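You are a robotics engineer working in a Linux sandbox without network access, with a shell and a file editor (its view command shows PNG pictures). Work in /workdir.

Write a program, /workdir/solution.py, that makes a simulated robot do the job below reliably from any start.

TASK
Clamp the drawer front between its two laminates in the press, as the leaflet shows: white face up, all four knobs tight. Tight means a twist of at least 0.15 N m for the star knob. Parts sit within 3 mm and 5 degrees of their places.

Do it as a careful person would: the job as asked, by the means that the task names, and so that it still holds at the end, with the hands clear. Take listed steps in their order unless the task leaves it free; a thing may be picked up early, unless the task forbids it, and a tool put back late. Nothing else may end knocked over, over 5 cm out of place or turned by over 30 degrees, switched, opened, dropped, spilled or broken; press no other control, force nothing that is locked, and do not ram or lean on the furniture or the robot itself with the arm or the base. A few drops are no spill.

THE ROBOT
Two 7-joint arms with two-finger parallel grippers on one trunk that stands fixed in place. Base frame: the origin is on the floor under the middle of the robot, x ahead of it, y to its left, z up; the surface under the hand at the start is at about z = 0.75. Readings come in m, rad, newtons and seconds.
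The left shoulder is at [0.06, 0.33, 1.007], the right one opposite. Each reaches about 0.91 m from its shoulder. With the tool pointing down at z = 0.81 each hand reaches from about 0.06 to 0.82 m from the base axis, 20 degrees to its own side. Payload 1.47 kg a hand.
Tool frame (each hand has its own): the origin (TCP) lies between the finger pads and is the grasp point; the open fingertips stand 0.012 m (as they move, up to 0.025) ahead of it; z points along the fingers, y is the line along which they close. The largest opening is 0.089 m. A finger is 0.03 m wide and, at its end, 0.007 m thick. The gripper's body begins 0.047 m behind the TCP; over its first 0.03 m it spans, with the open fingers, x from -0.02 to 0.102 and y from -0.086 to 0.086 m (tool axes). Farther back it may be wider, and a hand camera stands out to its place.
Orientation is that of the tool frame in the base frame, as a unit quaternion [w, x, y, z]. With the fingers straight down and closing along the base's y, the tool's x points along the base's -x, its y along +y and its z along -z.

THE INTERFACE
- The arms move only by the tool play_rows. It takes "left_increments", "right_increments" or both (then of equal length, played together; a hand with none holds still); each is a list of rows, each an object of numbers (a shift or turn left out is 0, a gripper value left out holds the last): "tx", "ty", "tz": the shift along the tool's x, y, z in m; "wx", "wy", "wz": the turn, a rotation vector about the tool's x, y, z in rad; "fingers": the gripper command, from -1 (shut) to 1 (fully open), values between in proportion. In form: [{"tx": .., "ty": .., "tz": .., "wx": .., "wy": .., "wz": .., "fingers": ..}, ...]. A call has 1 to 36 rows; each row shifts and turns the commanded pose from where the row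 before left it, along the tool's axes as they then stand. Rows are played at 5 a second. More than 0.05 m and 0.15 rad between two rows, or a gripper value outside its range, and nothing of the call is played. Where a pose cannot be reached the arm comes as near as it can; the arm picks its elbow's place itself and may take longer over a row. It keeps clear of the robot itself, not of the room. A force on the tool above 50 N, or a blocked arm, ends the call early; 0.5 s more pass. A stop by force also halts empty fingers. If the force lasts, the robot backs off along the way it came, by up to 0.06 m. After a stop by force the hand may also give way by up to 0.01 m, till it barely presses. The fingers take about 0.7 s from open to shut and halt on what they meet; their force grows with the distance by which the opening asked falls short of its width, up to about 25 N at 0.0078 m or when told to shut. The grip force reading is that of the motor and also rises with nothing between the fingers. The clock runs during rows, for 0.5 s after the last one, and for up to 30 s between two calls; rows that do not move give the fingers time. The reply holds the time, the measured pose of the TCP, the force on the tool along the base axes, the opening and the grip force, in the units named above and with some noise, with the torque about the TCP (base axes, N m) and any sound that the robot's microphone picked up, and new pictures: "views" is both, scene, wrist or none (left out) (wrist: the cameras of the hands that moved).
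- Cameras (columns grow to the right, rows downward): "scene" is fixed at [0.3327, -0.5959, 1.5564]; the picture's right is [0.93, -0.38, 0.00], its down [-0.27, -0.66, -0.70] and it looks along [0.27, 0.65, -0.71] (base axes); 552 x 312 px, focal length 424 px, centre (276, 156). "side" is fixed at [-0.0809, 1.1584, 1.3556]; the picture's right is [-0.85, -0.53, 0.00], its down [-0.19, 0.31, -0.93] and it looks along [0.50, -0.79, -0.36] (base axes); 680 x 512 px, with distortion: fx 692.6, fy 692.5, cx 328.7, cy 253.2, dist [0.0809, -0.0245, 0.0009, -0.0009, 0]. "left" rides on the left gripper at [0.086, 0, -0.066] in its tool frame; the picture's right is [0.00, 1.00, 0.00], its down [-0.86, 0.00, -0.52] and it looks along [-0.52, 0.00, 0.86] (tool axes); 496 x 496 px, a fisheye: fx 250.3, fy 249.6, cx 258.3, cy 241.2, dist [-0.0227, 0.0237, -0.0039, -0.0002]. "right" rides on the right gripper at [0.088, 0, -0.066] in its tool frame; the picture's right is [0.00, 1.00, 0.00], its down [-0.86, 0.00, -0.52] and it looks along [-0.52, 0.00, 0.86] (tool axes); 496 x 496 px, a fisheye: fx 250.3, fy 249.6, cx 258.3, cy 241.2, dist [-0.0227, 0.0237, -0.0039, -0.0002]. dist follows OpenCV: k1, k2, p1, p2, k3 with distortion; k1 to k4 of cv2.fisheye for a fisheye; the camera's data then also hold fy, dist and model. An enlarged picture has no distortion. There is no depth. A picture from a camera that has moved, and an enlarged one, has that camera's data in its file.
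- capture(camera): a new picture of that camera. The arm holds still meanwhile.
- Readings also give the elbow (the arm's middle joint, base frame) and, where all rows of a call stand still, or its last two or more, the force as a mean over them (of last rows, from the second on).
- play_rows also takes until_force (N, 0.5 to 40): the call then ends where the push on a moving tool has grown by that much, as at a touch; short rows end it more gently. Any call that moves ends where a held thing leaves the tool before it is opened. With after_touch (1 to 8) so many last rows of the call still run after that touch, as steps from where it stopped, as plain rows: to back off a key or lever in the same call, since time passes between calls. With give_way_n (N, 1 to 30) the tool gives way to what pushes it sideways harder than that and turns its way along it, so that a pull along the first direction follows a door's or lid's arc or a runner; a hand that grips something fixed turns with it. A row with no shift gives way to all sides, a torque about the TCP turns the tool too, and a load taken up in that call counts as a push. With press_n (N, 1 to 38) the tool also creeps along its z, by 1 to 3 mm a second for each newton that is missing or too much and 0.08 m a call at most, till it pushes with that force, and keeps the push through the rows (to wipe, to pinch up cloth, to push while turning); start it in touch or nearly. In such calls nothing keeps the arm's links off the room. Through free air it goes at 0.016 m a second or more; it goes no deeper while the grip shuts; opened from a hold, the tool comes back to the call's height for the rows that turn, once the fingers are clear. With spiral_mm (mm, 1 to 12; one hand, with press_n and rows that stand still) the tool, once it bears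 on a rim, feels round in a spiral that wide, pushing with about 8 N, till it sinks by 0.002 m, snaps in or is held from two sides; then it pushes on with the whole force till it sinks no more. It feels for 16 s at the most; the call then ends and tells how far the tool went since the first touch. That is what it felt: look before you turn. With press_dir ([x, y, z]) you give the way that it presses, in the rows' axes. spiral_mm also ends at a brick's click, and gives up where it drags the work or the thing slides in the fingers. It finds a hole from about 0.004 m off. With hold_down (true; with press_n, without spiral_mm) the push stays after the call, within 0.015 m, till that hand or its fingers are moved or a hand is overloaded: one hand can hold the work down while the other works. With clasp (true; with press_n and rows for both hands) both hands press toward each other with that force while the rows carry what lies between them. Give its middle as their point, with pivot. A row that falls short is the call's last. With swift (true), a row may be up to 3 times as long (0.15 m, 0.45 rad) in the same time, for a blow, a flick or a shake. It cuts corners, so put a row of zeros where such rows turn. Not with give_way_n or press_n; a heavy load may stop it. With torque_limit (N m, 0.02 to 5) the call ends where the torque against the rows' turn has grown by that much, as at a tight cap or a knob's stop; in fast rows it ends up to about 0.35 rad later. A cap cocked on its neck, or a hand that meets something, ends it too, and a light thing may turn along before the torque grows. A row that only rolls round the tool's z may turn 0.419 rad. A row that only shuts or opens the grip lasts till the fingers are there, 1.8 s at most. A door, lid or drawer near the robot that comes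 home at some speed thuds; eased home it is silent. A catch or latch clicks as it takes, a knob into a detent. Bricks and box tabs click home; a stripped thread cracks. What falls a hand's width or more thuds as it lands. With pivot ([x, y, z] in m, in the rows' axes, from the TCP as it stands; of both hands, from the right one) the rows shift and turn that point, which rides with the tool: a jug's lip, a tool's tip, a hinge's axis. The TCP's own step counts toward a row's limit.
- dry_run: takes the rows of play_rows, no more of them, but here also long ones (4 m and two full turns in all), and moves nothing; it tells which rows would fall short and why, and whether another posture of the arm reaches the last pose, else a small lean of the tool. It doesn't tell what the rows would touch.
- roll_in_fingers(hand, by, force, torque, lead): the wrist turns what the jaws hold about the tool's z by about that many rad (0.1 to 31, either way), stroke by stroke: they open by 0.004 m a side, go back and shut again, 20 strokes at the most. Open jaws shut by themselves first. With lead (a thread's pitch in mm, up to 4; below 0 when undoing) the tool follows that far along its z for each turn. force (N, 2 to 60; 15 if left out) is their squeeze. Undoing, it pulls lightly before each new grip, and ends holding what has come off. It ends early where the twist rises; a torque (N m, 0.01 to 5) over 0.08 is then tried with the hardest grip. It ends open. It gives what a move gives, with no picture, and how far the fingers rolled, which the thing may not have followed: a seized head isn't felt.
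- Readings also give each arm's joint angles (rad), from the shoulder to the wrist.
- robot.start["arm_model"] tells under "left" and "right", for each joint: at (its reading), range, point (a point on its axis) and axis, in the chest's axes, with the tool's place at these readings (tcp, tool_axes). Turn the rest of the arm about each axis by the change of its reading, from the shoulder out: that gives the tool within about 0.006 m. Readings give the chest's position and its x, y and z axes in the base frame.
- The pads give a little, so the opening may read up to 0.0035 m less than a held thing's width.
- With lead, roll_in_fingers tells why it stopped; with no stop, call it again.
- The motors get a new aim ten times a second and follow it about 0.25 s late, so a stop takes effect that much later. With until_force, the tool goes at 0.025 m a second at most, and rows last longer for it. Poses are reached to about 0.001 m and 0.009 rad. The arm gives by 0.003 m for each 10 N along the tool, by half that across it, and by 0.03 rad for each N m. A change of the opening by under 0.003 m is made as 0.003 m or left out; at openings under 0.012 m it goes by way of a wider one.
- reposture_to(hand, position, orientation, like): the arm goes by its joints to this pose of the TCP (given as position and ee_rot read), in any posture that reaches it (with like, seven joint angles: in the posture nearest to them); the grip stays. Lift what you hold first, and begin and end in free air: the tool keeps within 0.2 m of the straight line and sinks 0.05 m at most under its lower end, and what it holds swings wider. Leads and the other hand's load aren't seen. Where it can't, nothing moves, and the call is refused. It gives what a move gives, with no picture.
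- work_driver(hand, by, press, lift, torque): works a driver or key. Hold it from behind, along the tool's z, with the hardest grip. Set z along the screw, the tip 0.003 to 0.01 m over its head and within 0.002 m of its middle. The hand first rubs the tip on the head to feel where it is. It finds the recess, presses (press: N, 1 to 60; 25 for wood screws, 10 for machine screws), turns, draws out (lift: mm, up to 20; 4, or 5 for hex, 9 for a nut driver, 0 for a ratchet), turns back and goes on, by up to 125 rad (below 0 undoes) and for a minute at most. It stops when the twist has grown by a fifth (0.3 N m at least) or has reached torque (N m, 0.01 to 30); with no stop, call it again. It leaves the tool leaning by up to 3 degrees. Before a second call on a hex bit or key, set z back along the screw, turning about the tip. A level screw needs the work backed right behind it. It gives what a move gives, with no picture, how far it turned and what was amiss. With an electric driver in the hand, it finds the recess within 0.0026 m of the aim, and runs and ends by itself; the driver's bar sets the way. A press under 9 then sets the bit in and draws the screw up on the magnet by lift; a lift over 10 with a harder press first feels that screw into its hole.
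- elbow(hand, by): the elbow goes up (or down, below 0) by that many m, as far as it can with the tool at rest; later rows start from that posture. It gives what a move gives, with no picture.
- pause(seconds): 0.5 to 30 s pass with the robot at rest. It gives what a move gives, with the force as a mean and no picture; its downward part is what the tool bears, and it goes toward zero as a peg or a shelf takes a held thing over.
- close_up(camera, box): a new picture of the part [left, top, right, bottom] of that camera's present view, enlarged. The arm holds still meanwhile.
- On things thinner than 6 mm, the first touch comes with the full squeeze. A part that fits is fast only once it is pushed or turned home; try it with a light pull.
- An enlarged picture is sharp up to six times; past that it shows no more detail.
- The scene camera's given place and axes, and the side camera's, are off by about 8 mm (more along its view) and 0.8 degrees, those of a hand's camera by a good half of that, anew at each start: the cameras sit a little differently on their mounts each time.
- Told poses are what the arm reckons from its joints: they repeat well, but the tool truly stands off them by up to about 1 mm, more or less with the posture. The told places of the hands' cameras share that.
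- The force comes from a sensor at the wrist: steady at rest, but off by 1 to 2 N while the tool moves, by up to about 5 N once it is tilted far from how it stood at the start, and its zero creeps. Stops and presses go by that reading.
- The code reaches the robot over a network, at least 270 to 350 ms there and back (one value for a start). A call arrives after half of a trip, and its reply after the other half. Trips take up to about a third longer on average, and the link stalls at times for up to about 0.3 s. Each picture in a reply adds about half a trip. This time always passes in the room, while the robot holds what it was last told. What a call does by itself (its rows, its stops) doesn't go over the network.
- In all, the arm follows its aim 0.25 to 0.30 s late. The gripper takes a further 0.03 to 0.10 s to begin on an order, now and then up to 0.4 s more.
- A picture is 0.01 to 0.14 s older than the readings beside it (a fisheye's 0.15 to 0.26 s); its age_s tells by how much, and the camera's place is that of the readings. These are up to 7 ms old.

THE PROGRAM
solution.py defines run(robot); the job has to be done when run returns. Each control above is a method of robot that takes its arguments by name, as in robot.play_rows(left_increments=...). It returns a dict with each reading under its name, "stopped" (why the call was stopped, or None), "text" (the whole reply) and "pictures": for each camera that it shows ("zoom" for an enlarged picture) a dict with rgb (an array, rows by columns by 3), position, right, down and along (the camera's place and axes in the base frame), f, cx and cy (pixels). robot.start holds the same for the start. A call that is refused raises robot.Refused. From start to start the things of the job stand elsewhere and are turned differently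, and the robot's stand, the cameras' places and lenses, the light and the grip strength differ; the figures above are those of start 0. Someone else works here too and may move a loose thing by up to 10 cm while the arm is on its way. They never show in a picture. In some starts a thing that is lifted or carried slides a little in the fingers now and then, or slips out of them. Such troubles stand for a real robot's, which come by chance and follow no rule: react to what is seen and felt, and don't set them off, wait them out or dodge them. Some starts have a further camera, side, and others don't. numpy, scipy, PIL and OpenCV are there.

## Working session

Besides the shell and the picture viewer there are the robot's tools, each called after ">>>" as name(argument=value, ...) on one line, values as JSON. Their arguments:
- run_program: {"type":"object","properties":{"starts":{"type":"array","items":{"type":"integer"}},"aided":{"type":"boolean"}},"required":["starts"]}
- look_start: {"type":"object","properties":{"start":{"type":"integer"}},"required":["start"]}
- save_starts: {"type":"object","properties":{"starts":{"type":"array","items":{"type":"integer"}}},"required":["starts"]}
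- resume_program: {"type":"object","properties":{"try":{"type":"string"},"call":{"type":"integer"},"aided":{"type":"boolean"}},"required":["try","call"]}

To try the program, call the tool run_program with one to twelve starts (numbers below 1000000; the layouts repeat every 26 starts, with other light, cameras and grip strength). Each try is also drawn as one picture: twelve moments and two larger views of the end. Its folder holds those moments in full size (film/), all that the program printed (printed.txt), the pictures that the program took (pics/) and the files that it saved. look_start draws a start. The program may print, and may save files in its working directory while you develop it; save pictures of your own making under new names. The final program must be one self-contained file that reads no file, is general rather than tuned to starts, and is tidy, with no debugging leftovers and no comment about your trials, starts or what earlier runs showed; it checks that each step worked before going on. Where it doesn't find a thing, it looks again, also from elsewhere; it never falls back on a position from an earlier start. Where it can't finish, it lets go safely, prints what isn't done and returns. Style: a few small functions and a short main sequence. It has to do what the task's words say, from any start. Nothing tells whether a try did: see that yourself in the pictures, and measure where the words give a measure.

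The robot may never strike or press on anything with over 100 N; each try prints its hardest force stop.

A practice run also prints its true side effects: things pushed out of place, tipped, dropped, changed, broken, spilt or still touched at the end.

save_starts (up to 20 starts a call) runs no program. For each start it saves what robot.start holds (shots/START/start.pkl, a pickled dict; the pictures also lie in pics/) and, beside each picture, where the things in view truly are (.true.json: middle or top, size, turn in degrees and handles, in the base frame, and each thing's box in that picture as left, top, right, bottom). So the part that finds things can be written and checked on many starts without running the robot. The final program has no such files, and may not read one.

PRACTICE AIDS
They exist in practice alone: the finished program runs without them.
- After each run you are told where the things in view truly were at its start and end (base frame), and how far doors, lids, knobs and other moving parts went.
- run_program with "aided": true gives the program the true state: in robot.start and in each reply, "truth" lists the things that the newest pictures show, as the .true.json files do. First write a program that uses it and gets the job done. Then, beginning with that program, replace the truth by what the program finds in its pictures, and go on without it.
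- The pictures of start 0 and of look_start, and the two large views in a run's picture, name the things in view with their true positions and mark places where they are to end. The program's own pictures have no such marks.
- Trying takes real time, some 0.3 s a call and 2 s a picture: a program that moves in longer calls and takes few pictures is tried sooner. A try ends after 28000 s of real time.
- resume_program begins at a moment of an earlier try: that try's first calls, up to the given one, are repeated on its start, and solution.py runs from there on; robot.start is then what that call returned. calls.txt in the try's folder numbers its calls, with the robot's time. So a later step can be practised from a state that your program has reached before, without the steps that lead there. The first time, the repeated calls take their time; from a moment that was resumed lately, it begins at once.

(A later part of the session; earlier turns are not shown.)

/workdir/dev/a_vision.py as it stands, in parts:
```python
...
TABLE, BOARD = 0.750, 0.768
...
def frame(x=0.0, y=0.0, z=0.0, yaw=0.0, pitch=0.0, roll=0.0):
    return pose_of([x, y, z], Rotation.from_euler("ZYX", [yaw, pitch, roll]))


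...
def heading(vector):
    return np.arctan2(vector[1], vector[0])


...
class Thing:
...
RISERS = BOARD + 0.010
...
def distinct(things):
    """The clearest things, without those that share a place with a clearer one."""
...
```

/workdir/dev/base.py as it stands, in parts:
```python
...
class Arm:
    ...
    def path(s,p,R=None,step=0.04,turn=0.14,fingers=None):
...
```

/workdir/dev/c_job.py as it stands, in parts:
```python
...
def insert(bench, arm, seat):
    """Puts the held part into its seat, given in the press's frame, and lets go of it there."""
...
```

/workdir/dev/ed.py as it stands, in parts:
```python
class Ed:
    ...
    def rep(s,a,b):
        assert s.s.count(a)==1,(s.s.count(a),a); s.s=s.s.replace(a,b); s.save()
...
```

```bash
cd /workdir && cat dev/b_arm.py
```

```text
# ---------------------------------------------------------------- arms

CRUISE = 0.945      # height of the TCP at which a held part clears the loaded press
STILL = {"tx": 0.0}


class Setback(Exception):
    """A step went wrong and may be tried again."""


class Unfinished(Exception):
    """The job can't go on."""


def level_unit(angle):
    return np.array([np.cos(angle), np.sin(angle)])


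def fingers(opening):
    return {"fingers": float(np.clip(opening / 0.0445 - 1, -1, 1))}


def tool_at(x, y, z, yaw, lean=0.0):
    """Fingers down, the camera on the side that yaw points to, the fingers leaning that way."""
    return frame(x, y, z, yaw, -lean, np.pi)


def backed(tool, by):
    """A pose that far above the tool's, on the line along which the jaws slide off what they hold."""
    way = [0, 0, 1] - tool[2, 1] * tool[:3, 1]
    return frame(*by * way / norm(way)) @ tool


class Arm:
    def __init__(self, robot, side):
        self.robot, self.side, self.sign = robot, side, 1 if side == "left" else -1
        self.shoulder = robot.start["chest position"] + np.array([0.06, 0.33 * self.sign, 0])
        self.lens = robot.start["pictures"][side]
        self.note(robot.start)
        self.seat = inv(self.tool) @ View(self.lens, np.eye(4), self.tool, self.opening).told
        self.mount, self.parked = np.eye(4), False
        self.load = None    # what the jaws are at, in the tool's frame

    def note(self, reply):
        """Keeps a reply's readings, and tells whether its call ran to the end."""
        w, x, y, z = reply[self.side + "_ee_rot"]
        self.tool = pose_of(reply[self.side + "_position"], Rotation.from_quat([x, y, z, w]))
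        self.opening, self.reply = reply[self.side + "_width"], reply
        return not reply["stopped"]

    def swing(self, tool):
        """The wrist's turn: 0 with the camera away from the shoulder, its ends near half a turn."""
        return (heading(tool[:, 0]) - heading(tool[:3, 3] - self.shoulder) + np.pi) % (2 * np.pi) - np.pi

    def spare(self, tool):
        """How much farther the arm could stretch at this pose."""
        along = tool[:3, 2]
        flange = tool[:3, 3] - 0.2465 * along - self.shoulder
        out = flange - (flange @ along) * along
        return 0.640 - norm(flange - 0.076 * out / norm(out))

    def play(self, rows, **options):
        self.parked = False
        return all(self.note(self.robot.play_rows(**{self.side + "_increments": rows[i:i + 36]}, **options))
                   for i in range(0, len(rows), 36))

    def rows_through(self, goals, step):
        """Rows along straight lines through the goals, with the wrist turning the way that it can."""
        def numbers(tool):
            _, pitch, roll = Rotation.from_matrix(tool[:3, :3] * [1, -1, -1]).as_euler("ZYX")
            return np.r_[tool[:3, 3], heading(tool[:3, 3] - self.shoulder) + self.swing(tool), pitch, roll + np.pi]

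        stops, poses = [numbers(tool) for tool in (self.tool, *goals)], [self.tool]
        for a, b in zip(stops, stops[1:]):
            count = int(max(norm((b - a)[:3]) / step, abs(b - a)[3:].sum() / 0.14)) + 1
            poses += [frame(*x) for x in np.linspace(a, b, count + 1)[1:]]
        return [dict(zip(("tx", "ty", "tz", "wx", "wy", "wz"), untwist(inv(a) @ b).tolist()))
                for a, b in zip(poses, poses[1:])]

    def move(self, *goals):
        for way in (goals, goals[-1:]):
            if not self.play(self.rows_through(way, 0.045) + [STILL] * 2):
                raise Setback(f"the {self.side} arm was stopped: {self.reply['stopped']}")
            if norm((goals[-1] - self.tool)[:3, 3]) < 0.012:
                return

    def travel(self, goal, opening=None):
        """Up to cruising height, across, and down to the goal."""
        turn, lift = self.reply[self.side + "_joint angles"][:2]
        if (lift < 0.05 or abs(turn) > 1.7) and norm((goal[:3, 3] - self.shoulder)[:2]) > 0.48:
            self.unfold(heading(goal[:3, 3] - self.shoulder), self.swing(goal))
        first, last = (raised(tool, max(0.0, CRUISE - tool[2, 3])) for tool in (self.tool, goal))
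        righted = [frame(*first[:3, 3], heading(first[:, 0])) @ tilt_of(goal)] if self.load else []
        self.move(first, *righted, last, goal)
        if opening is not None and abs(opening - self.opening) > 0.002:
            self.jaws(opening)

    def settle(self, goal):
        """Comes down on a nearby goal as exactly as the joints allow."""
        self.move(raised(goal, 0.008), goal)
        for _ in range(2):
            if apart(self.tool, goal) > 5e-4:
                self.move(goal)
        if norm(untwist(inv(goal) @ self.tool) * [1, 1, 1, 0.06, 0.06, 0.06]) > 0.004:
            raise Setback(f"the {self.side} arm fell short")

    def lower(self, goal, force=5):
        """Goes gently toward the goal until it touches something. Returns how far above the goal it is."""
        self.play(self.rows_through([goal], 0.003), until_force=force)
        return self.tool[2, 3] - goal[2, 3]

    def feel_in(self):
        """Feels round for the way on, where a hole has come down beside its stud."""
        self.play([STILL] * 5, press_n=8, spiral_mm=4, press_dir=(-self.tool[2, :3]).tolist())

    def jaws(self, opening):
        self.play([fingers(opening)])

    def width(self):
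        return width_of(self.load.part, inv(self.load.pose))

    def holds(self):
        return abs(self.opening - self.width()) < 0.0045

    def let_go(self):
        self.jaws(self.width() + 0.011)
        self.load = None
        self.move(backed(self.tool, 0.055))

    def park(self):
        if not self.parked:
            self.travel(tool_at(0.38, 0.50 * self.sign, 1.04, 0.3 * self.sign))
            self.parked = True

    def unfold(self, out, swing=0.0):
        """Brings the elbow up and ahead, high over the bench: a folded arm would wind up on reaching out."""
        self.move(raised(self.tool, max(0.0, 1.01 - self.tool[2, 3])))
        tool = tool_at(*self.shoulder[:2] + 0.51 * level_unit(out), 1.03, out + np.clip(swing, -2.5, 2.5))
        x, y, z, w = Rotation.from_matrix(tool[:3, :3]).as_quat().tolist()
        try:
            reply = self.robot.reposture_to(hand=self.side, position=tool[:3, 3].tolist(), orientation=[w, x, y, z],
                                            like=[0.0, 0.3, 0.0, 1.8, 0.0, 1.2, float(swing * self.sign)])
        except self.robot.Refused:
            return
        if not self.note(reply):
            raise Setback(f"the {self.side} arm was stopped: {reply['stopped']}")

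    def overlook(self, point, height, swing=0.0, aside=0.0):
        """Brings the camera to that height over the point, or aside of it, as nearly as the arm reaches."""
        out = heading(point - self.shoulder)
        lean = 0.0 if aside else 0.25 * max(np.cos(swing), 0.2)
        for back in np.arange(0, 0.4, 0.02):
            eye = point[:2] + aside * level_unit(out + swing) - back * level_unit(out)
            tool = tool_at(*eye, BOARD + height, out + swing, lean) @ frame(*-self.seat[:3, 3])
            tool = tool @ frame(yaw=self.swing(tool) - np.clip(self.swing(tool), -2.8, 2.8))
            if self.spare(tool) > 0.01:
                break
        self.travel(tool, 0.089)

    def look(self, points, margin):
        """A view that just takes in the points, with a margin in metres round them."""
        local = moved(inv(self.tool @ self.seat @ self.mount), points)
        rays, pad = local[:, :2] / np.maximum(local[:, 2:], 0.02), margin / np.median(norm(local, axis=1))
        (left, top), (right, bottom) = (rays.min(0) - pad).clip(-1.6, 0.9), (rays.max(0) + pad).clip(-0.9, 1.6)
        x, y = (left + right) / 2, (top + bottom) / 2
        sides = np.array([[left, y], [x, top], [right, y], [x, bottom]])
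        off = norm(sides, axis=1)[:, None] + 1e-9
        pixels = sides * np.arctan(off) / off * self.lens["f"] + [self.lens["cx"], self.lens["cy"]]
        box = pixels[range(4), [0, 1, 0, 1]].clip(0, self.lens["rgb"].shape[0])
        picture = self.robot.close_up(camera=self.side, box=box.round().tolist())["pictures"]["zoom"]
        return View(picture, self.mount, self.tool, self.opening)

    def look_round(self, point, span):
        return self.look(point + span * np.array([[1, 0, 0], [-1, 0, 0], [0, 1, 0], [0, -1, 0]]), 0.0)


# ---------------------------------------------------------------- grasps

GAP = 0.013     # the jaws open this much wider than the part

# The fingers' lean, and where along the fingertips' edge the part's middle lies.
STYLES = [(0, 0), (0, -0.007), (0, 0.007), (0.2, -0.008), (0.38, -0.009), (0.55, -0.009)]


def grasp_of(part, lean=0.0, offset=0.0):
    """The tool's pose in the frame of an upright part that it holds."""
    return tool_at(0, 0, part.tips + (0.015 + offset) * np.sin(lean), 0, lean) @ frame(-offset, 0, -fingertip(part.width))


def width_of(part, grasp):
    return part.height if abs(grasp[2, 1]) > 0.7 else part.width


def odd_grasps(thing):
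    """Grasps anywhere along a thing's middle line, for one that lies askew or hemmed in."""
    part, axes, up = thing.part, thing.pose[:3, :3].T, np.array([0, 0, 1])
    if part.round:
        lines = [frame(yaw=heading(axes[2]), pitch=np.arccos(axes[2, 2].clip(-1, 1))) @ spin for spin in part.spins]
        lines, shifts = [line[:3, 1] for line in lines if abs(line[2, 1]) < 0.05], (-0.011, 0, 0.011)
    else:
        line = min(axes[1:], key=lambda axis: abs(axis[2]))
        lines, shifts = (line, -line), np.linspace(-1, 1, 9) * (part.points[:, 0].max() - 0.017)
    depths = [depth for depth in (0.0, 0.004, 0.008) if depth + part.height / 2 > 0.004]
    for line, shift, depth, lean in product(lines, shifts, depths, (0, -0.3, 0.3, -0.55, 0.6)):
        ahead = np.cross(up, line) / norm(np.cross(up, line))
        tool = pose_of(thing.middle(), Rotation.from_matrix(np.c_[ahead, line, np.cross(ahead, line)])) @ frame(pitch=lean)
        tool = tool @ frame(x=shift) if part.round else frame(*shift * axes[0]) @ tool
        grasp = inv(thing.pose) @ tool
        yield grasp @ frame(z=depth - fingertip(width_of(part, grasp)))


def hand_corners(tool, opening):
    boxes = hand_boxes(opening)
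    return moved(tool, np.vstack([boxes[:, corner, [0, 1, 2]] for corner in product((0, 1), repeat=3)]))


class Surroundings:
    """The things and points that a hand must keep off."""

    def __init__(self, things, points):
        self.things, self.points = things, np.vstack([points] + [thing.points()[::2] for thing in things])

    def room(self, tool, opening):
        """The least distance between the hand and what stands higher than its fingertips."""
        lowest = moved(tool, list(product((-0.015, 0.015), (-opening / 2, opening / 2), [fingertip(opening)])))[:, 2].min()
        near = self.points[(self.points[:, 2] > lowest - 5e-4) & (norm(self.points - tool[:3, 3], axis=1) < 0.24)]
        local, boxes = moved(inv(tool), near)[:, None], hand_boxes(opening)
        return norm(np.maximum(0, np.maximum(boxes[:, 0] - local, local - boxes[:, 1])), axis=2).min(initial=0.1)

    def merit(self, arm, tool, opening):
        """How well a pose suits the arm and the surroundings; below 0 it won't do."""
        spare = min(arm.spare(tool), arm.spare(raised(tool, CRUISE - tool[2, 3])))
        swing, lean = abs(arm.swing(tool)), np.arccos(min(1.0, -tool[2, 2]))
        if spare < 0 or lean > 0.95 or swing > (2.92 if lean < 0.1 else 1.9):
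            return -1.0
        corners, sky = hand_corners(tool, opening), tool[:3, 3] + [0, 0, 50]
        clear = self.room(tool, opening)
        if clear < 0.0012 or any(thing.hides(sky, corners).any() for thing in self.things):
            return -1.0
        return 1.5 + 200 * min(clear, 0.005) + 60 * min(clear, 0.012) + 15 * min(spare, 0.02) - 1.2 * lean - 0.03 * swing ** 2

    def best_spin(self, arm, thing, grasp):
        """The best of a thing's like-looking turns for a grasp of it, as (merit, turn)."""
        opening = width_of(thing.part, grasp) + GAP
        return max(((self.merit(arm, thing.pose @ spin @ grasp, opening), spin) for spin in thing.part.spins),
                   key=lambda option: option[0])
```

```bash
cd /workdir && cat dev/c_job.py
```

```text
# ---------------------------------------------------------------- finding things

class Bench:
    """The arms, and what is known of the press and the parts."""

    def __init__(self, robot):
        self.arms = [Arm(robot, "left"), Arm(robot, "right")]
        self.press = None
        self.loose = []
        self.fitted = []    # their poses are in the press's frame
        self.trail = None   # where the part that is due was last known to be
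        self.tried = []     # the tool's poses at the picks of that part

    def use(self, arm):
        for other in self.arms:
            if other is not arm:
                other.park()
        return arm

    def nearest_arm(self, point):
        return self.use(min(self.arms, key=lambda arm: norm((point - arm.shoulder)[:2]) + 0.03 * arm.parked))

    def settled(self):
        """The things that stay where they are."""
        return [Thing(FIXTURES, self.press)] + [Thing(thing.part, self.press @ thing.pose) for thing in self.fitted]

    def around(self, but=None):
        """What the hand must keep off; the room under a fitted knob can't be entered from above."""
        shafts = [Thing(KNOB, raised(t.pose, z)) for t in self.settled() if t.part is KNOB for z in (-0.02, -0.04)]
        return Surroundings([t for t in self.settled() + shafts + self.loose if t is not but], moved(self.press, KEEP_OFF))

    def at_hand(self, part):
        return [thing for thing in self.loose if thing.part is part]

    def missing(self, part):
        return sum(kind is part for kind, _ in STEPS[len(self.fitted):]) - len(self.at_hand(part))

    def forget(self, thing):
        self.loose.remove(thing)
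        self.trail = thing.middle()

    def may_lie(self, thing):
        """Whether there is something to lie on at the thing's place and height."""
        x, y, _ = moved(inv(self.press), thing.pose[:3, 3])
        on_board, in_press = -0.12 < x < 0.37 and abs(y) < 0.37, abs(x) < 0.07 and abs(y) < 0.105
        return on_board == (thing.pose[2, 3] > TABLE + 0.005) and not in_press


def find_press(bench):
    for x, y in product((0.60, 0.48, 0.72), (0.12, 0.30, -0.06, -0.24, 0.48, -0.42)):
        point = np.array([x, y, BOARD])
        arm = bench.nearest_arm(point)
        arm.overlook(point, 0.33)
        bench.press = spot_press(arm.look_round(point, 0.23), point, 0.14)
        if bench.press is not None:
            return
    raise Unfinished("the press wasn't found")


def calibrate_arm(bench, arm):
    """Finds how the hand's camera sits, by looking at the press from several places and turns of the hand."""
    sightings = []
    for swing, y in ((2.1, 0), (1.1, 0), (0, 0.06), (0, -0.06), (-1.1, 0), (-2.1, 0), (-1.6, 0), (-0.5, 0), (0.5, 0), (1.6, 0)):
        bench.use(arm).overlook(moved(bench.press, [0, y, 0]), 0.26, swing)
        view = arm.look(moved(bench.press, PRESS.points), 0.02)
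        seen = spot_press(view, bench.press[:3, 3], 0.04)
        if seen is not None:
            sightings.append((view, seen))
        if len(sightings) == 6:
            break
    if len(sightings) < 3:
        raise Unfinished(f"the {arm.side} camera doesn't make out the press")
    arm.mount, bench.press, _ = calibrate(sightings)


def tiles(bench):
    return [moved(bench.press, [x, y, 0]) for k, y in enumerate((0.28, 0.12, -0.06, -0.22, -0.37))
            for x in (-0.11, 0.01, 0.13)[::(-1) ** k]]


def glance(bench, parts, point):
    """Things of those parts that lie flat on their usual ground round a point, as one look from above shows them."""
    arm = bench.nearest_arm(point)
    arm.overlook(point, 0.27)
    view = arm.look_round(np.r_[point[:2], BOARD], 0.16)
    found = [thing for part in parts for z in LEVELS[part]
             for thing in detect(view, part, np.r_[point[:2], z], 0.16, 6, bench.settled())]
    return distinct([thing for thing in found if bench.may_lie(thing) and view.shows(thing.points()).mean() > 0.9])


def survey(bench):
    for point in tiles(bench):
        bench.loose = distinct(bench.loose + glance(bench, LEVELS, point))


def views_round(bench, point, swings, span):
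    """Views of a point on a slant, with the hand at each of those turns."""
    arm, views = bench.nearest_arm(point), []
    for swing in swings:
        arm.overlook(point, 0.26, swing * arm.sign, 0.12 if abs(swing) > 0.5 else 0.0)
        views.append(arm.look_round(point, span))
    return views


def scrutinize(bench, parts, point):
    """Things of those parts round a point, in any pose and on any ground."""
    views = views_round(bench, np.r_[point[:2], BOARD + 0.02], (0, 1.7, -2.2), 0.14)
    return [thing for part in parts for thing in locate(views, part, point, 0.12, bench.settled())]


def verified(bench, guess):
    """A guessed thing as fresh views from three sides show it, or None."""
    part, others = guess.part, bench.settled()
    views = views_round(bench, guess.middle(), (-1.0, 0.9, 2.6), part.radius + 0.02)
    thing = fit(views, part, guess.pose, ADRIFT, 0.003, others)
    if thing.score < 0.5 or not plausible(thing, views[0], others):
        return None
    if thing.pose[2, 2] < 0 and part is not KNOB:
        thing.pose = thing.pose @ frame(z=part.height, roll=np.pi)
    if norm(thing.pose[2, :2]) * part.radius < 0.0012 and thing.pose[2, 2] > 0:
        x, y, z = thing.pose[:3, 3]
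        z = min((TABLE, BOARD, RISERS, z), key=lambda level: abs(level - z) + 0.002 * (level == z))
        thing.pose = frame(x, y, z, heading(thing.pose[:, 0]))
    return thing


def hunt(bench, part, seat):
    """Looks ever farther afield and ever more closely till all things of a part are found."""
    def in_seat(*_):
        return [Thing(part, bench.press @ seat)] * (norm((bench.trail - bench.press[:3, 3])[:2]) < 0.15)

    places = sorted(tiles(bench), key=lambda point: norm(point - bench.trail))
    searches = [*product((in_seat, glance, scrutinize), [bench.trail]), *product((glance, scrutinize), places)]
    for search, point in searches:
        guessed = search(bench, [part], point) if bench.missing(part) > 0 else []
        for guess in [g for g in guessed if not any(t.holds_middle_of(g) for t in bench.at_hand(part))][:3]:
            thing = verified(bench, guess) if bench.missing(part) > 0 else None
            bench.loose = distinct(bench.loose + [thing] * bool(thing))


# ---------------------------------------------------------------- planning

@dataclass
class Plan:
    arm: Arm
    thing: Thing
    grasp: np.ndarray
    direct: bool    # whether the grasp also serves for fitting the thing
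    roomy: bool
    merit: float


def free_spots(bench, thing):
    """Where a thing can be left and taken up again: a slab on risers, anything thick on the table before the board."""
    spots = [frame(x, y, RISERS - BOARD) for x, y in RISER_PLACES if thing.part in COLOURS]
    spots += [frame(-0.175, y, TABLE - BOARD, np.pi / 2) for y in (-0.05, 0.03, 0.11, -0.13) if thing.part.tips > 0]
    return [bench.press @ spot for spot in spots if not any(
        Thing(thing.part, bench.press @ spot).cuts(other, -0.02) for other in bench.loose if other is not thing)]


def way_to_leave(around, arm, part, grasp, spots):
    """The best (merit, tool's pose) for putting a part down: upright, or else tipped so that it falls upright."""
    options, opening = [(-1.0, None)], width_of(part, grasp) + GAP
    for spot in spots:
        merit, turn = around.best_spin(arm, Thing(part, spot), grasp)
        options.append((merit + 6 * (merit > 0), spot @ turn @ grasp))
    if max(merit for merit, _ in options) < 0:
        for spot, (yaw, lean, roll) in product(spots, [(0, 0.8, 0), (0, -0.55, 0), *product((1.57, -1.57), [0], (0.9, -0.9))]):
            tool = tool_at(0, 0, 0, yaw, lean) @ frame(roll=roll)
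            held = Thing(part, tool @ inv(grasp))
            lowest = min(held.points()[:, 2].min(), hand_corners(tool, opening)[:, 2].min() - 0.001)
            tool[:3, 3] = spot[:3, 3] - [*held.middle()[:2], lowest]
            merit, upright = around.merit(arm, tool, opening), held.pose[2, 2] if part is KNOB else abs(held.pose[2, 2])
            options.append((0.2 * merit + 2 * (1 + upright) * (merit > 0), tool))
    return max(options, key=lambda option: option[0])


def plans_for(bench, thing, seat, odd):
    """Ways to take a thing: by its usual grasps, or by odd ones."""
    part, around, spots = thing.part, bench.around(but=thing), free_spots(bench, thing)
    takings = []
    for arm, grasp in product(bench.arms, odd_grasps(thing) if odd else [grasp_of(part, *style) for style in STYLES]):
        width = width_of(part, grasp)
        merit, turn = (around.merit(arm, thing.pose @ grasp, width + GAP), frame()) if odd else around.best_spin(arm, thing, grasp)
        tool = thing.pose @ turn @ grasp
        tries = sum(abs(tool - earlier)[:3].max() < 0.1 and apart(tool, earlier) < 0.005 for earlier in bench.tried)
        if merit > 0 and tries < 2 and around.room(tool, width - 0.002) > 0:
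            x, _, z = moved(inv(tool), thing.middle())
            takings.append((merit - 0.8 * tries - 15 * abs(x) - 40 * odd * z, arm, turn @ grasp))
    for taking, arm, grasp in sorted(takings, key=lambda option: -option[0])[:40]:
        fitting = around.best_spin(arm, Thing(part, bench.press @ seat), grasp)[0]
        leaving = fitting if fitting > 0 else way_to_leave(around, arm, part, grasp, spots)[0]
        if leaving > 0:
            roomy = around.room(thing.pose @ grasp, width_of(part, grasp) + GAP) > 0.004
            yield Plan(arm, thing, grasp, fitting > 0, roomy, taking + leaving)


def best_plan(bench, thing, seat):
    def rank(plan):
        return plan.roomy, plan.direct, plan.merit

    plans = list(plans_for(bench, thing, seat, odd=False))
    if not any(plan.roomy for plan in plans):
        plans += plans_for(bench, thing, seat, odd=True)
    return max(plans, key=rank, default=None)


def choose(bench, part, seat):
    """The plan to go on with, if any. Awkward things go first, as the press gets ever more in their way."""
    plans = filter(None, [best_plan(bench, thing, seat) for thing in bench.at_hand(part)])
    return max(plans, key=lambda plan: (plan.roomy, plan.direct, plan.merit * (-1) ** plan.roomy), default=None)


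# ---------------------------------------------------------------- moving things

def look_again(bench, arm, thing):
    """Renews a thing's pose from just above it."""
    part, view = thing.part, arm.look(thing.points(), 0.025)
    if thing.pose[2, 2] > 0.999:
        found = detect(view, part, thing.pose[:3, 3], 0.02, 3, bench.settled())
    else:
        found = [fit([view], part, thing.pose, [0.001, 0.001, 0.0003, 0.003, 0.003, 0.03], 0.002, bench.settled())]
    if not found or found[0].score < 0.4:
        bench.forget(thing)
        raise Setback(f"the {part.name} isn't where it was seen")
    period, turn = 2 * np.pi / part.ways, heading((inv(thing.pose) @ found[0].pose)[:, 0])
    thing.pose = found[0].pose @ frame(yaw=-period * round(turn / period))


def pick(bench, plan):
    arm, thing, name = plan.arm, plan.thing, plan.thing.part.name
    width = width_of(thing.part, plan.grasp)
    bench.tried.append(thing.pose @ plan.grasp)
    bench.use(arm).travel(backed(thing.pose @ plan.grasp, 0.055), width + GAP)
    look_again(bench, arm, thing)
    tool = thing.pose @ plan.grasp
    if bench.around(but=thing).merit(arm, tool, width + GAP) < 0:
        raise Setback(f"the {name} needs another grasp")
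    arm.settle(backed(tool, 0.035))
    bench.forget(thing)
    arm.load = Thing(thing.part, inv(plan.grasp))
    if arm.lower(tool) > 0.002:
        raise Setback(f"the fingers met something on their way to the {name}")
    arm.jaws(width - 0.009)
    if not arm.holds():
        raise Setback(f"the fingers didn't get the {name}")


def set_down(bench, arm):
    """Leaves the held part where it can be taken afresh."""
    part, grasp = arm.load.part, inv(arm.load.pose)
    tool = way_to_leave(bench.around(), arm, part, grasp, free_spots(bench, arm.load))[1]
    if tool is None:
        raise Unfinished(f"there is no place to put the {part.name} down")
    arm.travel(raised(tool, 0.04))
    arm.settle(raised(tool, 0.03))
    arm.lower(raised(tool, -0.003), 3)
    left = Thing(part, tool @ arm.load.pose)
    bench.trail = left.middle()
    arm.let_go()
    bench.loose += [left] * (left.pose[2, 2] > 0.999)


def in_hand(arm):
    """Notes how the held part really lies in the fingers; it may have slid down in them."""
    part, expected = arm.load.part, arm.tool @ arm.load.pose
    view = arm.look(moved(expected, part.points), 0.012)
    fits = [fit([view], part, raised(expected, -slide), [0.004, 0.004, 0.001, 0.02, 0.02, 0.05]) for slide in np.arange(5) * 0.003]
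    held = max(fits, key=lambda thing: thing.score - 4 * abs(thing.pose - expected)[2, 3])
    if held.score < 0.5 or not arm.holds():
        raise Setback(f"the {part.name} isn't in the hand as it was taken")
    arm.load = Thing(part, inv(arm.tool) @ held.pose)
    return held


def sight_press(bench, arm, held, seat):
    """The press's pose as this hand sees it from where it is; judged by the one stud that a ring goes on."""
    mark = Thing(STUD, bench.press @ frame(*seat[:2, 3])) if held.part.round else Thing(LOADED_PRESS, bench.press)
    view = arm.look(mark.points(), 0.008)
    seen = fit([view], mark.part, mark.pose, [0.002, 0.002, 0.0003, 0.002, 0.002, 0.01], 0.003, [held, *bench.settled()[1:]])
    return seen.pose @ inv(mark.pose) @ bench.press if seen.score > 0.45 else bench.press


def seat_by_feel(arm, goal, entry):
    """Lowers the held part to its goal, which lies that far under the way in. Tells whether it got there."""
    part = arm.load.part
    overhang = max(0.0, -moved(inv(arm.load.pose), [0, 0, fingertip(part.width)])[2])
    for force in (5, 9, 5, 9):
        short = arm.lower(raised(goal, -0.002), force) - 0.002
        if not arm.holds():
            raise Setback(f"the {part.name} left the fingers")
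        if force > 5 and short > entry - 0.003 and part not in COLOURS:
            arm.feel_in()
            short = arm.tool[2, 3] - goal[2, 3]
            goal[:2, 3] = arm.tool[:2, 3]
        if short < 0.003 + 1.3 * overhang:
            return True
    return False


def insert(bench, arm, seat):
    """Puts the held part into its seat, given in the press's frame, and lets go of it there."""
    part = arm.load.part
    seat = seat @ bench.around().best_spin(arm, Thing(part, bench.press @ seat), inv(arm.load.pose))[1]
    entry = (GUIDE_TOP if part in COLOURS else STUD_TOP) - seat[2, 3]
    hover = STUD_TOP + (0.028 if part.round else 0.018) - seat[2, 3]
    for _ in range(3):
        arm.travel(raised(bench.press @ seat @ inv(arm.load.pose), hover))
        goal = sight_press(bench, arm, in_hand(arm), seat) @ seat @ inv(arm.load.pose)
        arm.settle(raised(goal, entry + 0.004))
        if seat_by_feel(arm, goal, entry):
            bench.trail = (bench.press @ seat)[:3, 3]
            arm.let_go()
            return confirm(bench, arm, Thing(part, bench.press @ seat))
    raise Setback(f"the {part.name} doesn't go down to its seat")


def confirm(bench, arm, meant):
    """Looks at a part that was just let go of in its seat."""
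    view = arm.look(meant.points(), 0.012)
    seen = fit([view], meant.part, meant.pose, [0.002, 0.002, 0.001, 0.01, 0.01, 0.1], 0.002, [Thing(PRESS, bench.press)])
    if seen.score < 0.5 or not colour_fits(view, seen) or not seated(seen, meant.pose):
        raise Setback(f"the {meant.part.name} isn't seen in its seat")
    bench.loose.append(seen)


def seated(thing, seat):
    local = inv(seat) @ thing.pose
    square = thing.part.round or abs(local[1, 0]) < 0.05
    return square and local[2, 2] > (0.98 if thing.part.round else 0.998) and norm(local[:3, 3]) < 0.003


def free_hands(bench):
    """Puts down what a hand still holds after a setback, or opens it and draws it back."""
    for arm in bench.arms:
        if arm.load and arm.holds():
            set_down(bench, arm)
        elif arm.load:
            bench.trail = arm.tool[:3, 3]
            arm.let_go()


def install(bench, part, seat):
    """Brings a part into its seat, whatever befalls it on the way."""
    bench.trail, bench.tried = np.mean([thing.middle() for thing in bench.at_hand(part)] or tiles(bench), axis=0), []
    for _ in range(14):
        try:
            free_hands(bench)
            hunt(bench, part, seat)
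            done = [thing for thing in bench.at_hand(part) if seated(thing, bench.press @ seat)]
            if done:
                bench.loose.remove(done[0])
                return bench.fitted.append(Thing(part, seat))
            plan = choose(bench, part, seat)
            if plan is None:
                raise Unfinished(f"no {part.name} can be taken")
            pick(bench, plan)
            if plan.direct:
                insert(bench, plan.arm, seat)
        except Setback as setback:
            print(f"Trying again: {setback}.")
    raise Unfinished(f"the {part.name} couldn't be fitted")


# ---------------------------------------------------------------- tightening

SWEEP, TIGHT = 2.4, 0.33
SEATED = 0.0945     # height of a knob on the clamped stack, in the press's frame


def take_knob(bench, knob):
    """Brings an open hand down round a knob that sits on its stud, with the wrist wound back."""
    point = (bench.press @ knob.pose)[:3, 3]
    arm = bench.nearest_arm(point)
    tool = frame(*point, heading(point - arm.shoulder) + SWEEP) @ grasp_of(KNOB)
    arm.travel(raised(tool, 0.025), KNOB.width + GAP)
    arm.settle(raised(tool, 0.02))
    arm.load = Thing(KNOB, inv(grasp_of(KNOB)))
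    if arm.lower(tool) > 0.003:
        raise Setback("the fingers met something on their way to a knob")
    return arm


def turn_knob(bench, knob, strokes, step, torque):
    """Turns a knob down in strokes of twelve steps till it resists with that torque. Returns the angle and the last twist."""
    arm, turned, twisted = take_knob(bench, knob), 0.0, 0.0
    for _ in range(strokes):
        start, idle = arm.swing(arm.tool), arm.reply[arm.side + "_ft_torque"][2]
        arm.jaws(KNOB.width - 0.009)
        if not arm.holds():
            raise Setback("a knob isn't on its stud")
        free = arm.play([{"tz": 0.0024 * step}] + [{"wz": step}] * 12, torque_limit=torque)
        turned += start - arm.swing(arm.tool)
        if not free:
            arm.play([{"wz": 0.04}] * 3 + [STILL] * 3)
            twisted = arm.reply[arm.side + "_ft_torque"][2] - idle
            break
        arm.jaws(KNOB.width + GAP)
        arm.play([{"wz": -step}] * 12)
    knob.pose = frame(*knob.pose[:2, 3], max(SEATED, knob.pose[2, 3] - 0.00125 * turned / (2 * np.pi)))
    arm.let_go()
    return turned, twisted


def tighten(bench):
    """Runs the knobs down evenly, so that the bars stay level, and tightens them crosswise till none gives."""
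    knobs = [bench.fitted[i] for i in (-4, -1, -3, -2)]
    for strokes, knob in product((7, 3), knobs):
        turn_knob(bench, knob, strokes, 2 * SWEEP / 12, 0.15)
    for _ in range(5):
        rounds = [turn_knob(bench, knob, 3, 0.08, TIGHT) for knob in knobs]
        if all(turned < 0.6 and twisted > 0.2 for turned, twisted in rounds):
            return
    raise Unfinished("the knobs don't all hold their twist")
```

```bash
cd /workdir && cat dev/d_dbg.py dev/e9.py mk.sh dev/ed.py dev/vt.py; ls runs | tail -30; ls runs/022_start0
```

```text
# ---- DEBUG
import pickle as _pk, time as _time, sys as _sys
np.set_printoptions(precision=4,suppress=True,linewidth=200)
_n=[0]
def ps(T): return '(%.4f %.4f %.4f y%.1f p%.1f r%.1f)'%(*T[:3,3],*Rotation.from_matrix(T[:3,:3]).as_euler('ZYX',degrees=True))
TRUTH=[None]; BENCH=[None]
def spy(robot):
    cu=robot.close_up
    def f(**k):
        r=cu(**k); TRUTH[0]=r.get('truth'); return r
    robot.close_up=f
def things(tr): return tr.get('things',tr) if isinstance(tr,dict) else (tr or [])
KEY={BROWN:'brown',FRONT:'plywood',WHITE:'white',BLOCK:'red',BAR:'clamping',SPACER:'spacer',KNOB:'star'}
def vs_truth(t):
    c=[x for x in things(TRUTH[0]) if KEY[t.part] in x['name']]
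    if not c: return ''
    x=min(c,key=lambda x:norm(x['centre']-t.middle()))
    return 'TRUE d%s yaw %s tilt %s'%(((t.middle()-x['centre'])*1e3).round().astype(int).tolist(),x['yaw'],x['tilt'])
def caller(n=3): return _sys._getframe(n).f_code.co_name
_look=Arm.look
def _look2(self,points,margin):
    v=_look(self,points,margin); _n[0]+=1; v.n=_n[0]
    f=_sys._getframe(1); f=f.f_back if f.f_code.co_name=='look_round' else f
    f=f.f_back if f.f_code.co_name=='views_round' else f
    b=BENCH[0]
    _pk.dump(dict(rgb=cv2.imencode('.png',(v.image**2).round().astype(np.uint8))[1],told=v.told,mount=self.mount,tool=v.tool,opening=v.opening,focal=v.focal,centre=v.centre,side=self.side,by=f.f_code.co_name,points=np.mean(points,0),t=self.reply['t'],truth=TRUTH[0],press=b.press,fitted=[(t.part.name,t.pose) for t in b.fitted]),open('v%03d.pkl'%v.n,'wb'))
    return v
Arm.look=_look2
def wrap(owner,name,after):
    f=getattr(owner,name) if owner else globals()[name]
    def g(*a,**k):
        r=f(*a,**k); after(r,*a,**k); return r
    setattr(owner,name,g) if owner else globals().__setitem__(name,g)
wrap(Bench,'__init__',lambda r,s,robot:(BENCH.__setitem__(0,s),spy(robot)))
wrap(None,'calibrate',lambda r,s:log('cal',len(s),untwist(r[0])*1000,ps(r[1]),'%.2f'%r[2]))
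_LOG=open('log.txt','w')
def log(*a): print(*a,file=_LOG,flush=True)
_print=print
def print(*a,**k):
    _print(*a,**k)
    if 'file' not in k: log('PRINT',*a)
def now(): return 't%.0f'%max(x.reply['t'] for x in BENCH[0].arms)
def mm(T): return str((untwist(T)*[1e3,1e3,1e3,57.3,57.3,57.3]).round(1))
def _a(r,views,part,start,*a,**k):
    c=caller()
    if c in('look_again','verified','sight_press','confirm'): log('   fit',c,'v%d'%views[0].n,part.name,'%.2f'%r.score,mm(inv(start)@r.pose),ps(r.pose),vs_truth(r) if part in KEY else '')
wrap(None,'fit',_a)
def _a(r,view,part,centre,*a,**k):
    if caller()=='look_again': log('   det look_again','v%d'%view.n,part.name,['%.2f'%t.score+ps(t.pose)[:28]+vs_truth(t) for t in r[:2]])
wrap(None,'detect',_a)
def _a(r,b,parts,p):
    if len(parts)==1: log('   search',caller(),now(),'v%d'%_n[0],parts[0].name,p.round(3),['%.2f'%t.score+ps(t.pose)+vs_truth(t) for t in r[:5]])
wrap(None,'glance',_a); wrap(None,'scrutinize',_a)
_ih=in_hand
def in_hand(arm):
    e=arm.load.pose; r=_ih(arm); log('   in_hand v%d'%_n[0],r.part.name,'%.2f'%r.score,mm(inv(e)@arm.load.pose),vs_truth(r)); return r
def _a(r,b,part,seat):
    if r is None: log('NO PLAN',part.name,[ps(t.pose) for t in b.at_hand(part)]); return
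    log('PLAN',now(),part.name,seat[:3,3],r.arm.side,ps(r.thing.pose),'tool',ps(r.thing.pose@r.grasp),'direct',r.direct,r.roomy,moved(inv(r.grasp),[0,0,part.height/2]).round(3))
wrap(None,'choose',_a)
wrap(Arm,'lower',lambda r,s,g,*a:log('   lower',caller(),'left %.1f'%(r*1e3),'xy',((s.tool-g)[:2,3]*1e3).round(1),s.reply[s.side+'_force'],s.opening,(s.reply['stopped'] or '')[:60]))
wrap(Arm,'settle',lambda r,s,g:log('   settle',mm(inv(g)@s.tool),'swing %.2f spare %.3f'%(s.swing(g),s.spare(g)),s.reply[s.side+'_joint angles']))
wrap(Arm,'feel_in',lambda r,s:log('   SPIRAL',s.reply['stopped'],[l for l in s.reply['text'].split('\n') if 'since' in l]))
def _a(r,s,reply):
    ex={k:v for k,v in reply.items() if not any(k.endswith(e) for e in ('position','ee_rot','force','torque','width','angles','elbow','axes','z of')) and not k.startswith('stopped') and k not in('t','text','pictures','truth','stopped','arm_model')}
    if ex or (reply['stopped'] and 'as much as' not in reply['stopped'] and 'torque grew' not in reply['stopped']): log('   !! t%.0f'%reply['t'],s.side,ps(s.tool),s.opening,str(ex)[:300],reply['stopped'])
wrap(Arm,'note',_a)
wrap(None,'turn_knob',lambda r,b,k,*a:log('TURN',k.pose[:3,3],a,np.round(r,2),now()))
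wrap(None,'set_down',lambda r,b,a:log('SETDOWN',now(),ps(a.tool)))
wrap(None,'install',lambda r,b,part,seat:(log('FITTED',len(b.fitted),part.name,now()),save_state(b,'s%d'%len(b.fitted))))
wrap(None,'survey',lambda r,b:([log('KNOWN',t.part.name,ps(t.pose),'%.2f'%t.score) for t in sorted(b.loose,key=lambda t:t.part.name)],save_state(b,'s0')))
wrap(Arm,'unfold',lambda r,s,*a:log('   unfold',s.side,a,s.reply[s.side+'_joint angles']))
def save_state(bench,name):
    L=lambda ts:[(t.part.name,t.pose,t.score) for t in ts]
    _pk.dump(dict(press=bench.press,loose=L(bench.loose),fitted=L(bench.fitted),trail=bench.trail,arms=[(a.lens,a.seat,a.mount,a.parked) for a in bench.arms],t=max(a.reply['t'] for a in bench.arms)),open(name+'.pkl','wb'))
def load_state(robot,path):
    d=_pk.load(open('/workdir/runs/'+path+'.pkl','rb')); P={p.name:p for p in LEVELS}
    robot.start['pictures']={'left':d['arms'][0][0],'right':d['arms'][1][0]}
    b=Bench(robot); b.press=d['press']; b.loose,b.fitted=[[Thing(P[n],p,s) for n,p,s in d[k] if n in P] for k in('loose','fitted')]
    for a,x in zip(b.arms,d['arms']): a.lens,a.seat,a.mount,a.parked=x
    return b
def inject(robot,budget,rng,rows=lambda rng:int(rng.integers(1,24)) if rng.random()<0.85 else int(rng.integers(24,42))):
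    """Opens the jaws at a random row of a carry (development only)."""
    play=robot.play_rows; st=dict(k=None)
    def f(**k):
        side='left' if 'left_increments' in k else 'right'; R=k[side+'_increments']; arm=BENCH[0].arms[side=='right']
        if not(arm.load and arm.holds() and budget.get(arm.load.part,0)>0) or 'fingers' in R[0] or 'spiral_mm' in k or 'torque_limit' in k:
            st['k']=None; return play(**k)
        if st['k'] is None: st['k']=rows(rng); st['n']=st['k']
        if st['k']>=len(R): st['k']-=len(R); return play(**k)
        i=st['k']; R=[dict(r) for r in R[:i+3]]; R[i].update(fingers(arm.width()+0.012)); budget[arm.load.part]-=1; st['k']=None
        play(**{**k,side+'_increments':R}); r=dict(play(**{side+'_increments':[fingers(arm.width()-0.009)]}))
        tr=[(np.array(x['centre'])-BENCH[0].press[:3,3]).round(3).tolist()+[x['yaw'],x['tilt']] for c in (side,'scene') for x in things(robot.capture(camera=c).get('truth')) if KEY[arm.load.part] in x['name']]
        log('INJECT',arm.load.part.name,'row',st['n'],(np.array(r[side+'_position'])-BENCH[0].press[:3,3]).round(3),'->',tr[:4 if arm.load.part.round else 2 if arm.load.part is BAR else 1])
        r['stopped']='injected drop'; return r
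    robot.play_rows=f
def prepare(robot):
    bench=Bench(robot)
    for arm in bench.arms: arm.unfold(0.3*arm.sign); arm.park()
    find_press(bench)
    for arm in bench.arms[::-1]: calibrate_arm(bench,arm)
    survey(bench); return bench
def run(robot):
    t0=_time.time()
    rng=np.random.default_rng(int(robot.start['pictures']['left']['rgb'].sum()))
    bench=prepare(robot)
    inject(robot,{BROWN:1,FRONT:1,WHITE:1,BLOCK:1},rng)
    try:
        for part,seat in STEPS[:4]: install(bench,part,seat)
    except (Unfinished,Setback) as e: print('UNFINISHED',e,len(bench.fitted)); save_state(bench,'end')
    for arm in bench.arms: arm.park()
    print('real %.0f'%(_time.time()-t0))
cat dev/a_vision.py dev/b_arm.py dev/c_job.py dev/d_dbg.py dev/${1:-e2}.py > solution.py; python3 -c "import solution"; rm -f log.txt
class Ed:
    def __init__(s,f): s.f='/workdir/dev/'+f; s.s=open(s.f).read()
    def rep(s,a,b):
        assert s.s.count(a)==1,(s.s.count(a),a); s.s=s.s.replace(a,b); s.save()
    def between(s,a,b,new):
        i=s.s.index(a); j=s.s.index(b,i) if b else len(s.s); s.s=s.s[:i]+new+s.s[j:]; s.save()
    def save(s): open(s.f,'w').write(s.s)
import sys,pickle,time; sys.path.insert(0,'dev')
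from a_vision import *
from mont import mont
np.set_printoptions(precision=4,suppress=True,linewidth=200)
def draw(view,things,scale=1.3,label='',others=()):
    im=cv2.resize((view.image**2).clip(0,255).astype(np.uint8)[...,::-1],None,fx=scale,fy=scale,interpolation=cv2.INTER_CUBIC).copy()
    for t in things:
        P,_=t.part.edges(moved(inv(t.pose),view.eye)); P=moved(t.pose,P); s=view.shows(P,[o for o in others if o is not t])
        for u,k in zip(view.pixels(P),s):
            cv2.circle(im,tuple(np.round(((u+.5)*scale-.5)*4).clip(-9999,9999).astype(int).tolist()),3,(0,0,255) if k else (255,128,0),-1,cv2.LINE_AA,2)
    if label: cv2.putText(im,label,(3,im.shape[0]-6),0,0.45,(0,255,255),1)
    return im
def ps(T): return '%.4f %.4f %.4f yaw %.1f p %.1f r %.1f'%(*T[:3,3],*Rotation.from_matrix(T[:3,:3]).as_euler('ZYX',degrees=True))
import glob
from truth import truth
def pview(f):
    d=pickle.load(open(f,'rb')); v=View.__new__(View)
    v.told,v.tool,v.opening,v.focal,v.centre=d['told'],d['tool'],d['opening'],d['focal'],d['centre']
    v.camera=v.told@d['mount']; v.eye=v.camera[:3,3]; v.image=np.sqrt(cv2.imdecode(d['rgb'],1).astype(np.float32)); v.blurred={}; v.d=d
    return v
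def V(run,n): return pview('runs/%s/v%03d.pkl'%(run,n))
def views(run,by=None): return [v for v in map(pview,sorted(glob.glob(f'runs/{run}/v*.pkl'))) if by is None or v.d['by']==by]
NAMES={'brown backing laminate':BROWN,'plywood drawer front':FRONT,'white face laminate':WHITE,'red pressing block':BLOCK,'clamping bar':BAR,'steel spacer':SPACER,'star knob':KNOB}
018_start66
018_start69
018_start8
019_start53
020_start0
020_start1
020_start10
020_start11
020_start14
020_start18
020_start2
020_start3
020_start4
020_start5
020_start7
020_start9
021_start57
021_start63
022_start0
022_start1
022_start10
022_start11
022_start2
022_start3
022_start4
022_start5
022_start6
022_start7
022_start8
022_start9
calls.txt
film
film.png
log.txt
pics
printed.txt
s0.pkl
solution.py
v001.pkl
v002.pkl
v003.pkl
v004.pkl
v005.pkl
v006.pkl
v007.pkl
v008.pkl
v009.pkl
v010.pkl
v011.pkl
v012.pkl
v013.pkl
v014.pkl
v015.pkl
v016.pkl
v017.pkl
v018.pkl
v019.pkl
v020.pkl
v021.pkl
v022.pkl
v023.pkl
v024.pkl
v025.pkl
v026.pkl
v027.pkl
v028.pkl
v029.pkl
v030.pkl
v031.pkl
```

```bash
cd /workdir && python3 - <<'E'
import sys; sys.path.insert(0,'dev')
from ed import Ed
e=Ed('c_job.py')
e.rep("""        return [Thing(part, bench.press @ seat)] * (norm((bench.trail - bench.press[:3, 3])[:2]) < 0.15)
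""","""        return [Thing(part, bench.press @ seat)] if norm((bench.trail - bench.press[:3, 3])[:2]) < 0.15 else []
""")
e.rep("""    bench.loose += [left] * (left.pose[2, 2] > 0.999)
""","""    if left.pose[2, 2] > 0.999:
        bench.loose.append(left)
""")
e.rep("""            bench.loose = distinct(bench.loose + [thing] * bool(thing))
""","""            if thing:
                bench.loose = distinct(bench.loose + [thing])
""")
e.rep("""        z = min((TABLE, BOARD, RISERS, z), key=lambda level: abs(level - z) + 0.002 * (level == z))
        thing.pose = frame(x, y, z, heading(thing.pose[:, 0]))
""","""        z = next((level for level in (TABLE, BOARD, RISERS) if abs(level - z) < 0.002), z)
        thing.pose = frame(x, y, z, heading(thing.pose[:, 0]))
""")
E
sh mk.sh e9; tail -5 runs/022_start2/calls.txt; tail -5 runs/022_start2/log.txt; tail -5 runs/022_start10/calls.txt; cat dev/mont.py
```

```text
102 260.4 s play_rows
103 260.8 s capture
104 261.3 s capture
105 263.0 s play_rows
106 264.6 s play_rows
   settle [-0.  -0.5 -0.2 -0.2  0.3 -0.1] swing 0.10 spare 0.162 [0.058, 0.419, 0.045, 1.895, -0.019, 0.822, 0.113]
   lower pick left 0.3 xy [0.1 0.2] [0.4, 0.7, 0.0] 0.0688 
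INJECT brown laminate row 13 [0.    0.013 0.176] -> [[0.003, 0.04, 0.051, -57.0, 12]]
   !! t260 left (0.5959 0.1278 0.9442 y-82.7 p0.1 r-179.9) 0.0468 {} injected drop
PRINT Trying again: the left arm was stopped: injected drop.
100 263.8 s play_rows
101 264.2 s capture
102 264.8 s capture
103 266.3 s play_rows
104 268.0 s play_rows
import sys, cv2, numpy as np
def mont(files, out, cols=3, scale=1.0, labels=None):
    ims=[cv2.imread(f) if isinstance(f,str) else f for f in files]
    ims=[cv2.resize(i,None,fx=scale,fy=scale,interpolation=cv2.INTER_AREA if scale<1 else cv2.INTER_CUBIC) for i in ims]
    h=max(i.shape[0] for i in ims); w=max(i.shape[1] for i in ims)
    rows=(len(ims)+cols-1)//cols
    M=np.zeros((rows*h,cols*w,3),np.uint8)
    for k,i in enumerate(ims):
        r,c=divmod(k,cols); M[r*h:r*h+i.shape[0],c*w:c*w+i.shape[1]]=i
        t=labels[k] if labels else (files[k][-22:] if isinstance(files[k],str) else str(k))
        cv2.putText(M,t,(c*w+3,r*h+14),0,0.45,(0,255,255),1)
    cv2.imwrite(out,M)
if __name__=='__main__':
    mont(sys.argv[4:],sys.argv[1],int(sys.argv[2]),float(sys.argv[3]))
```

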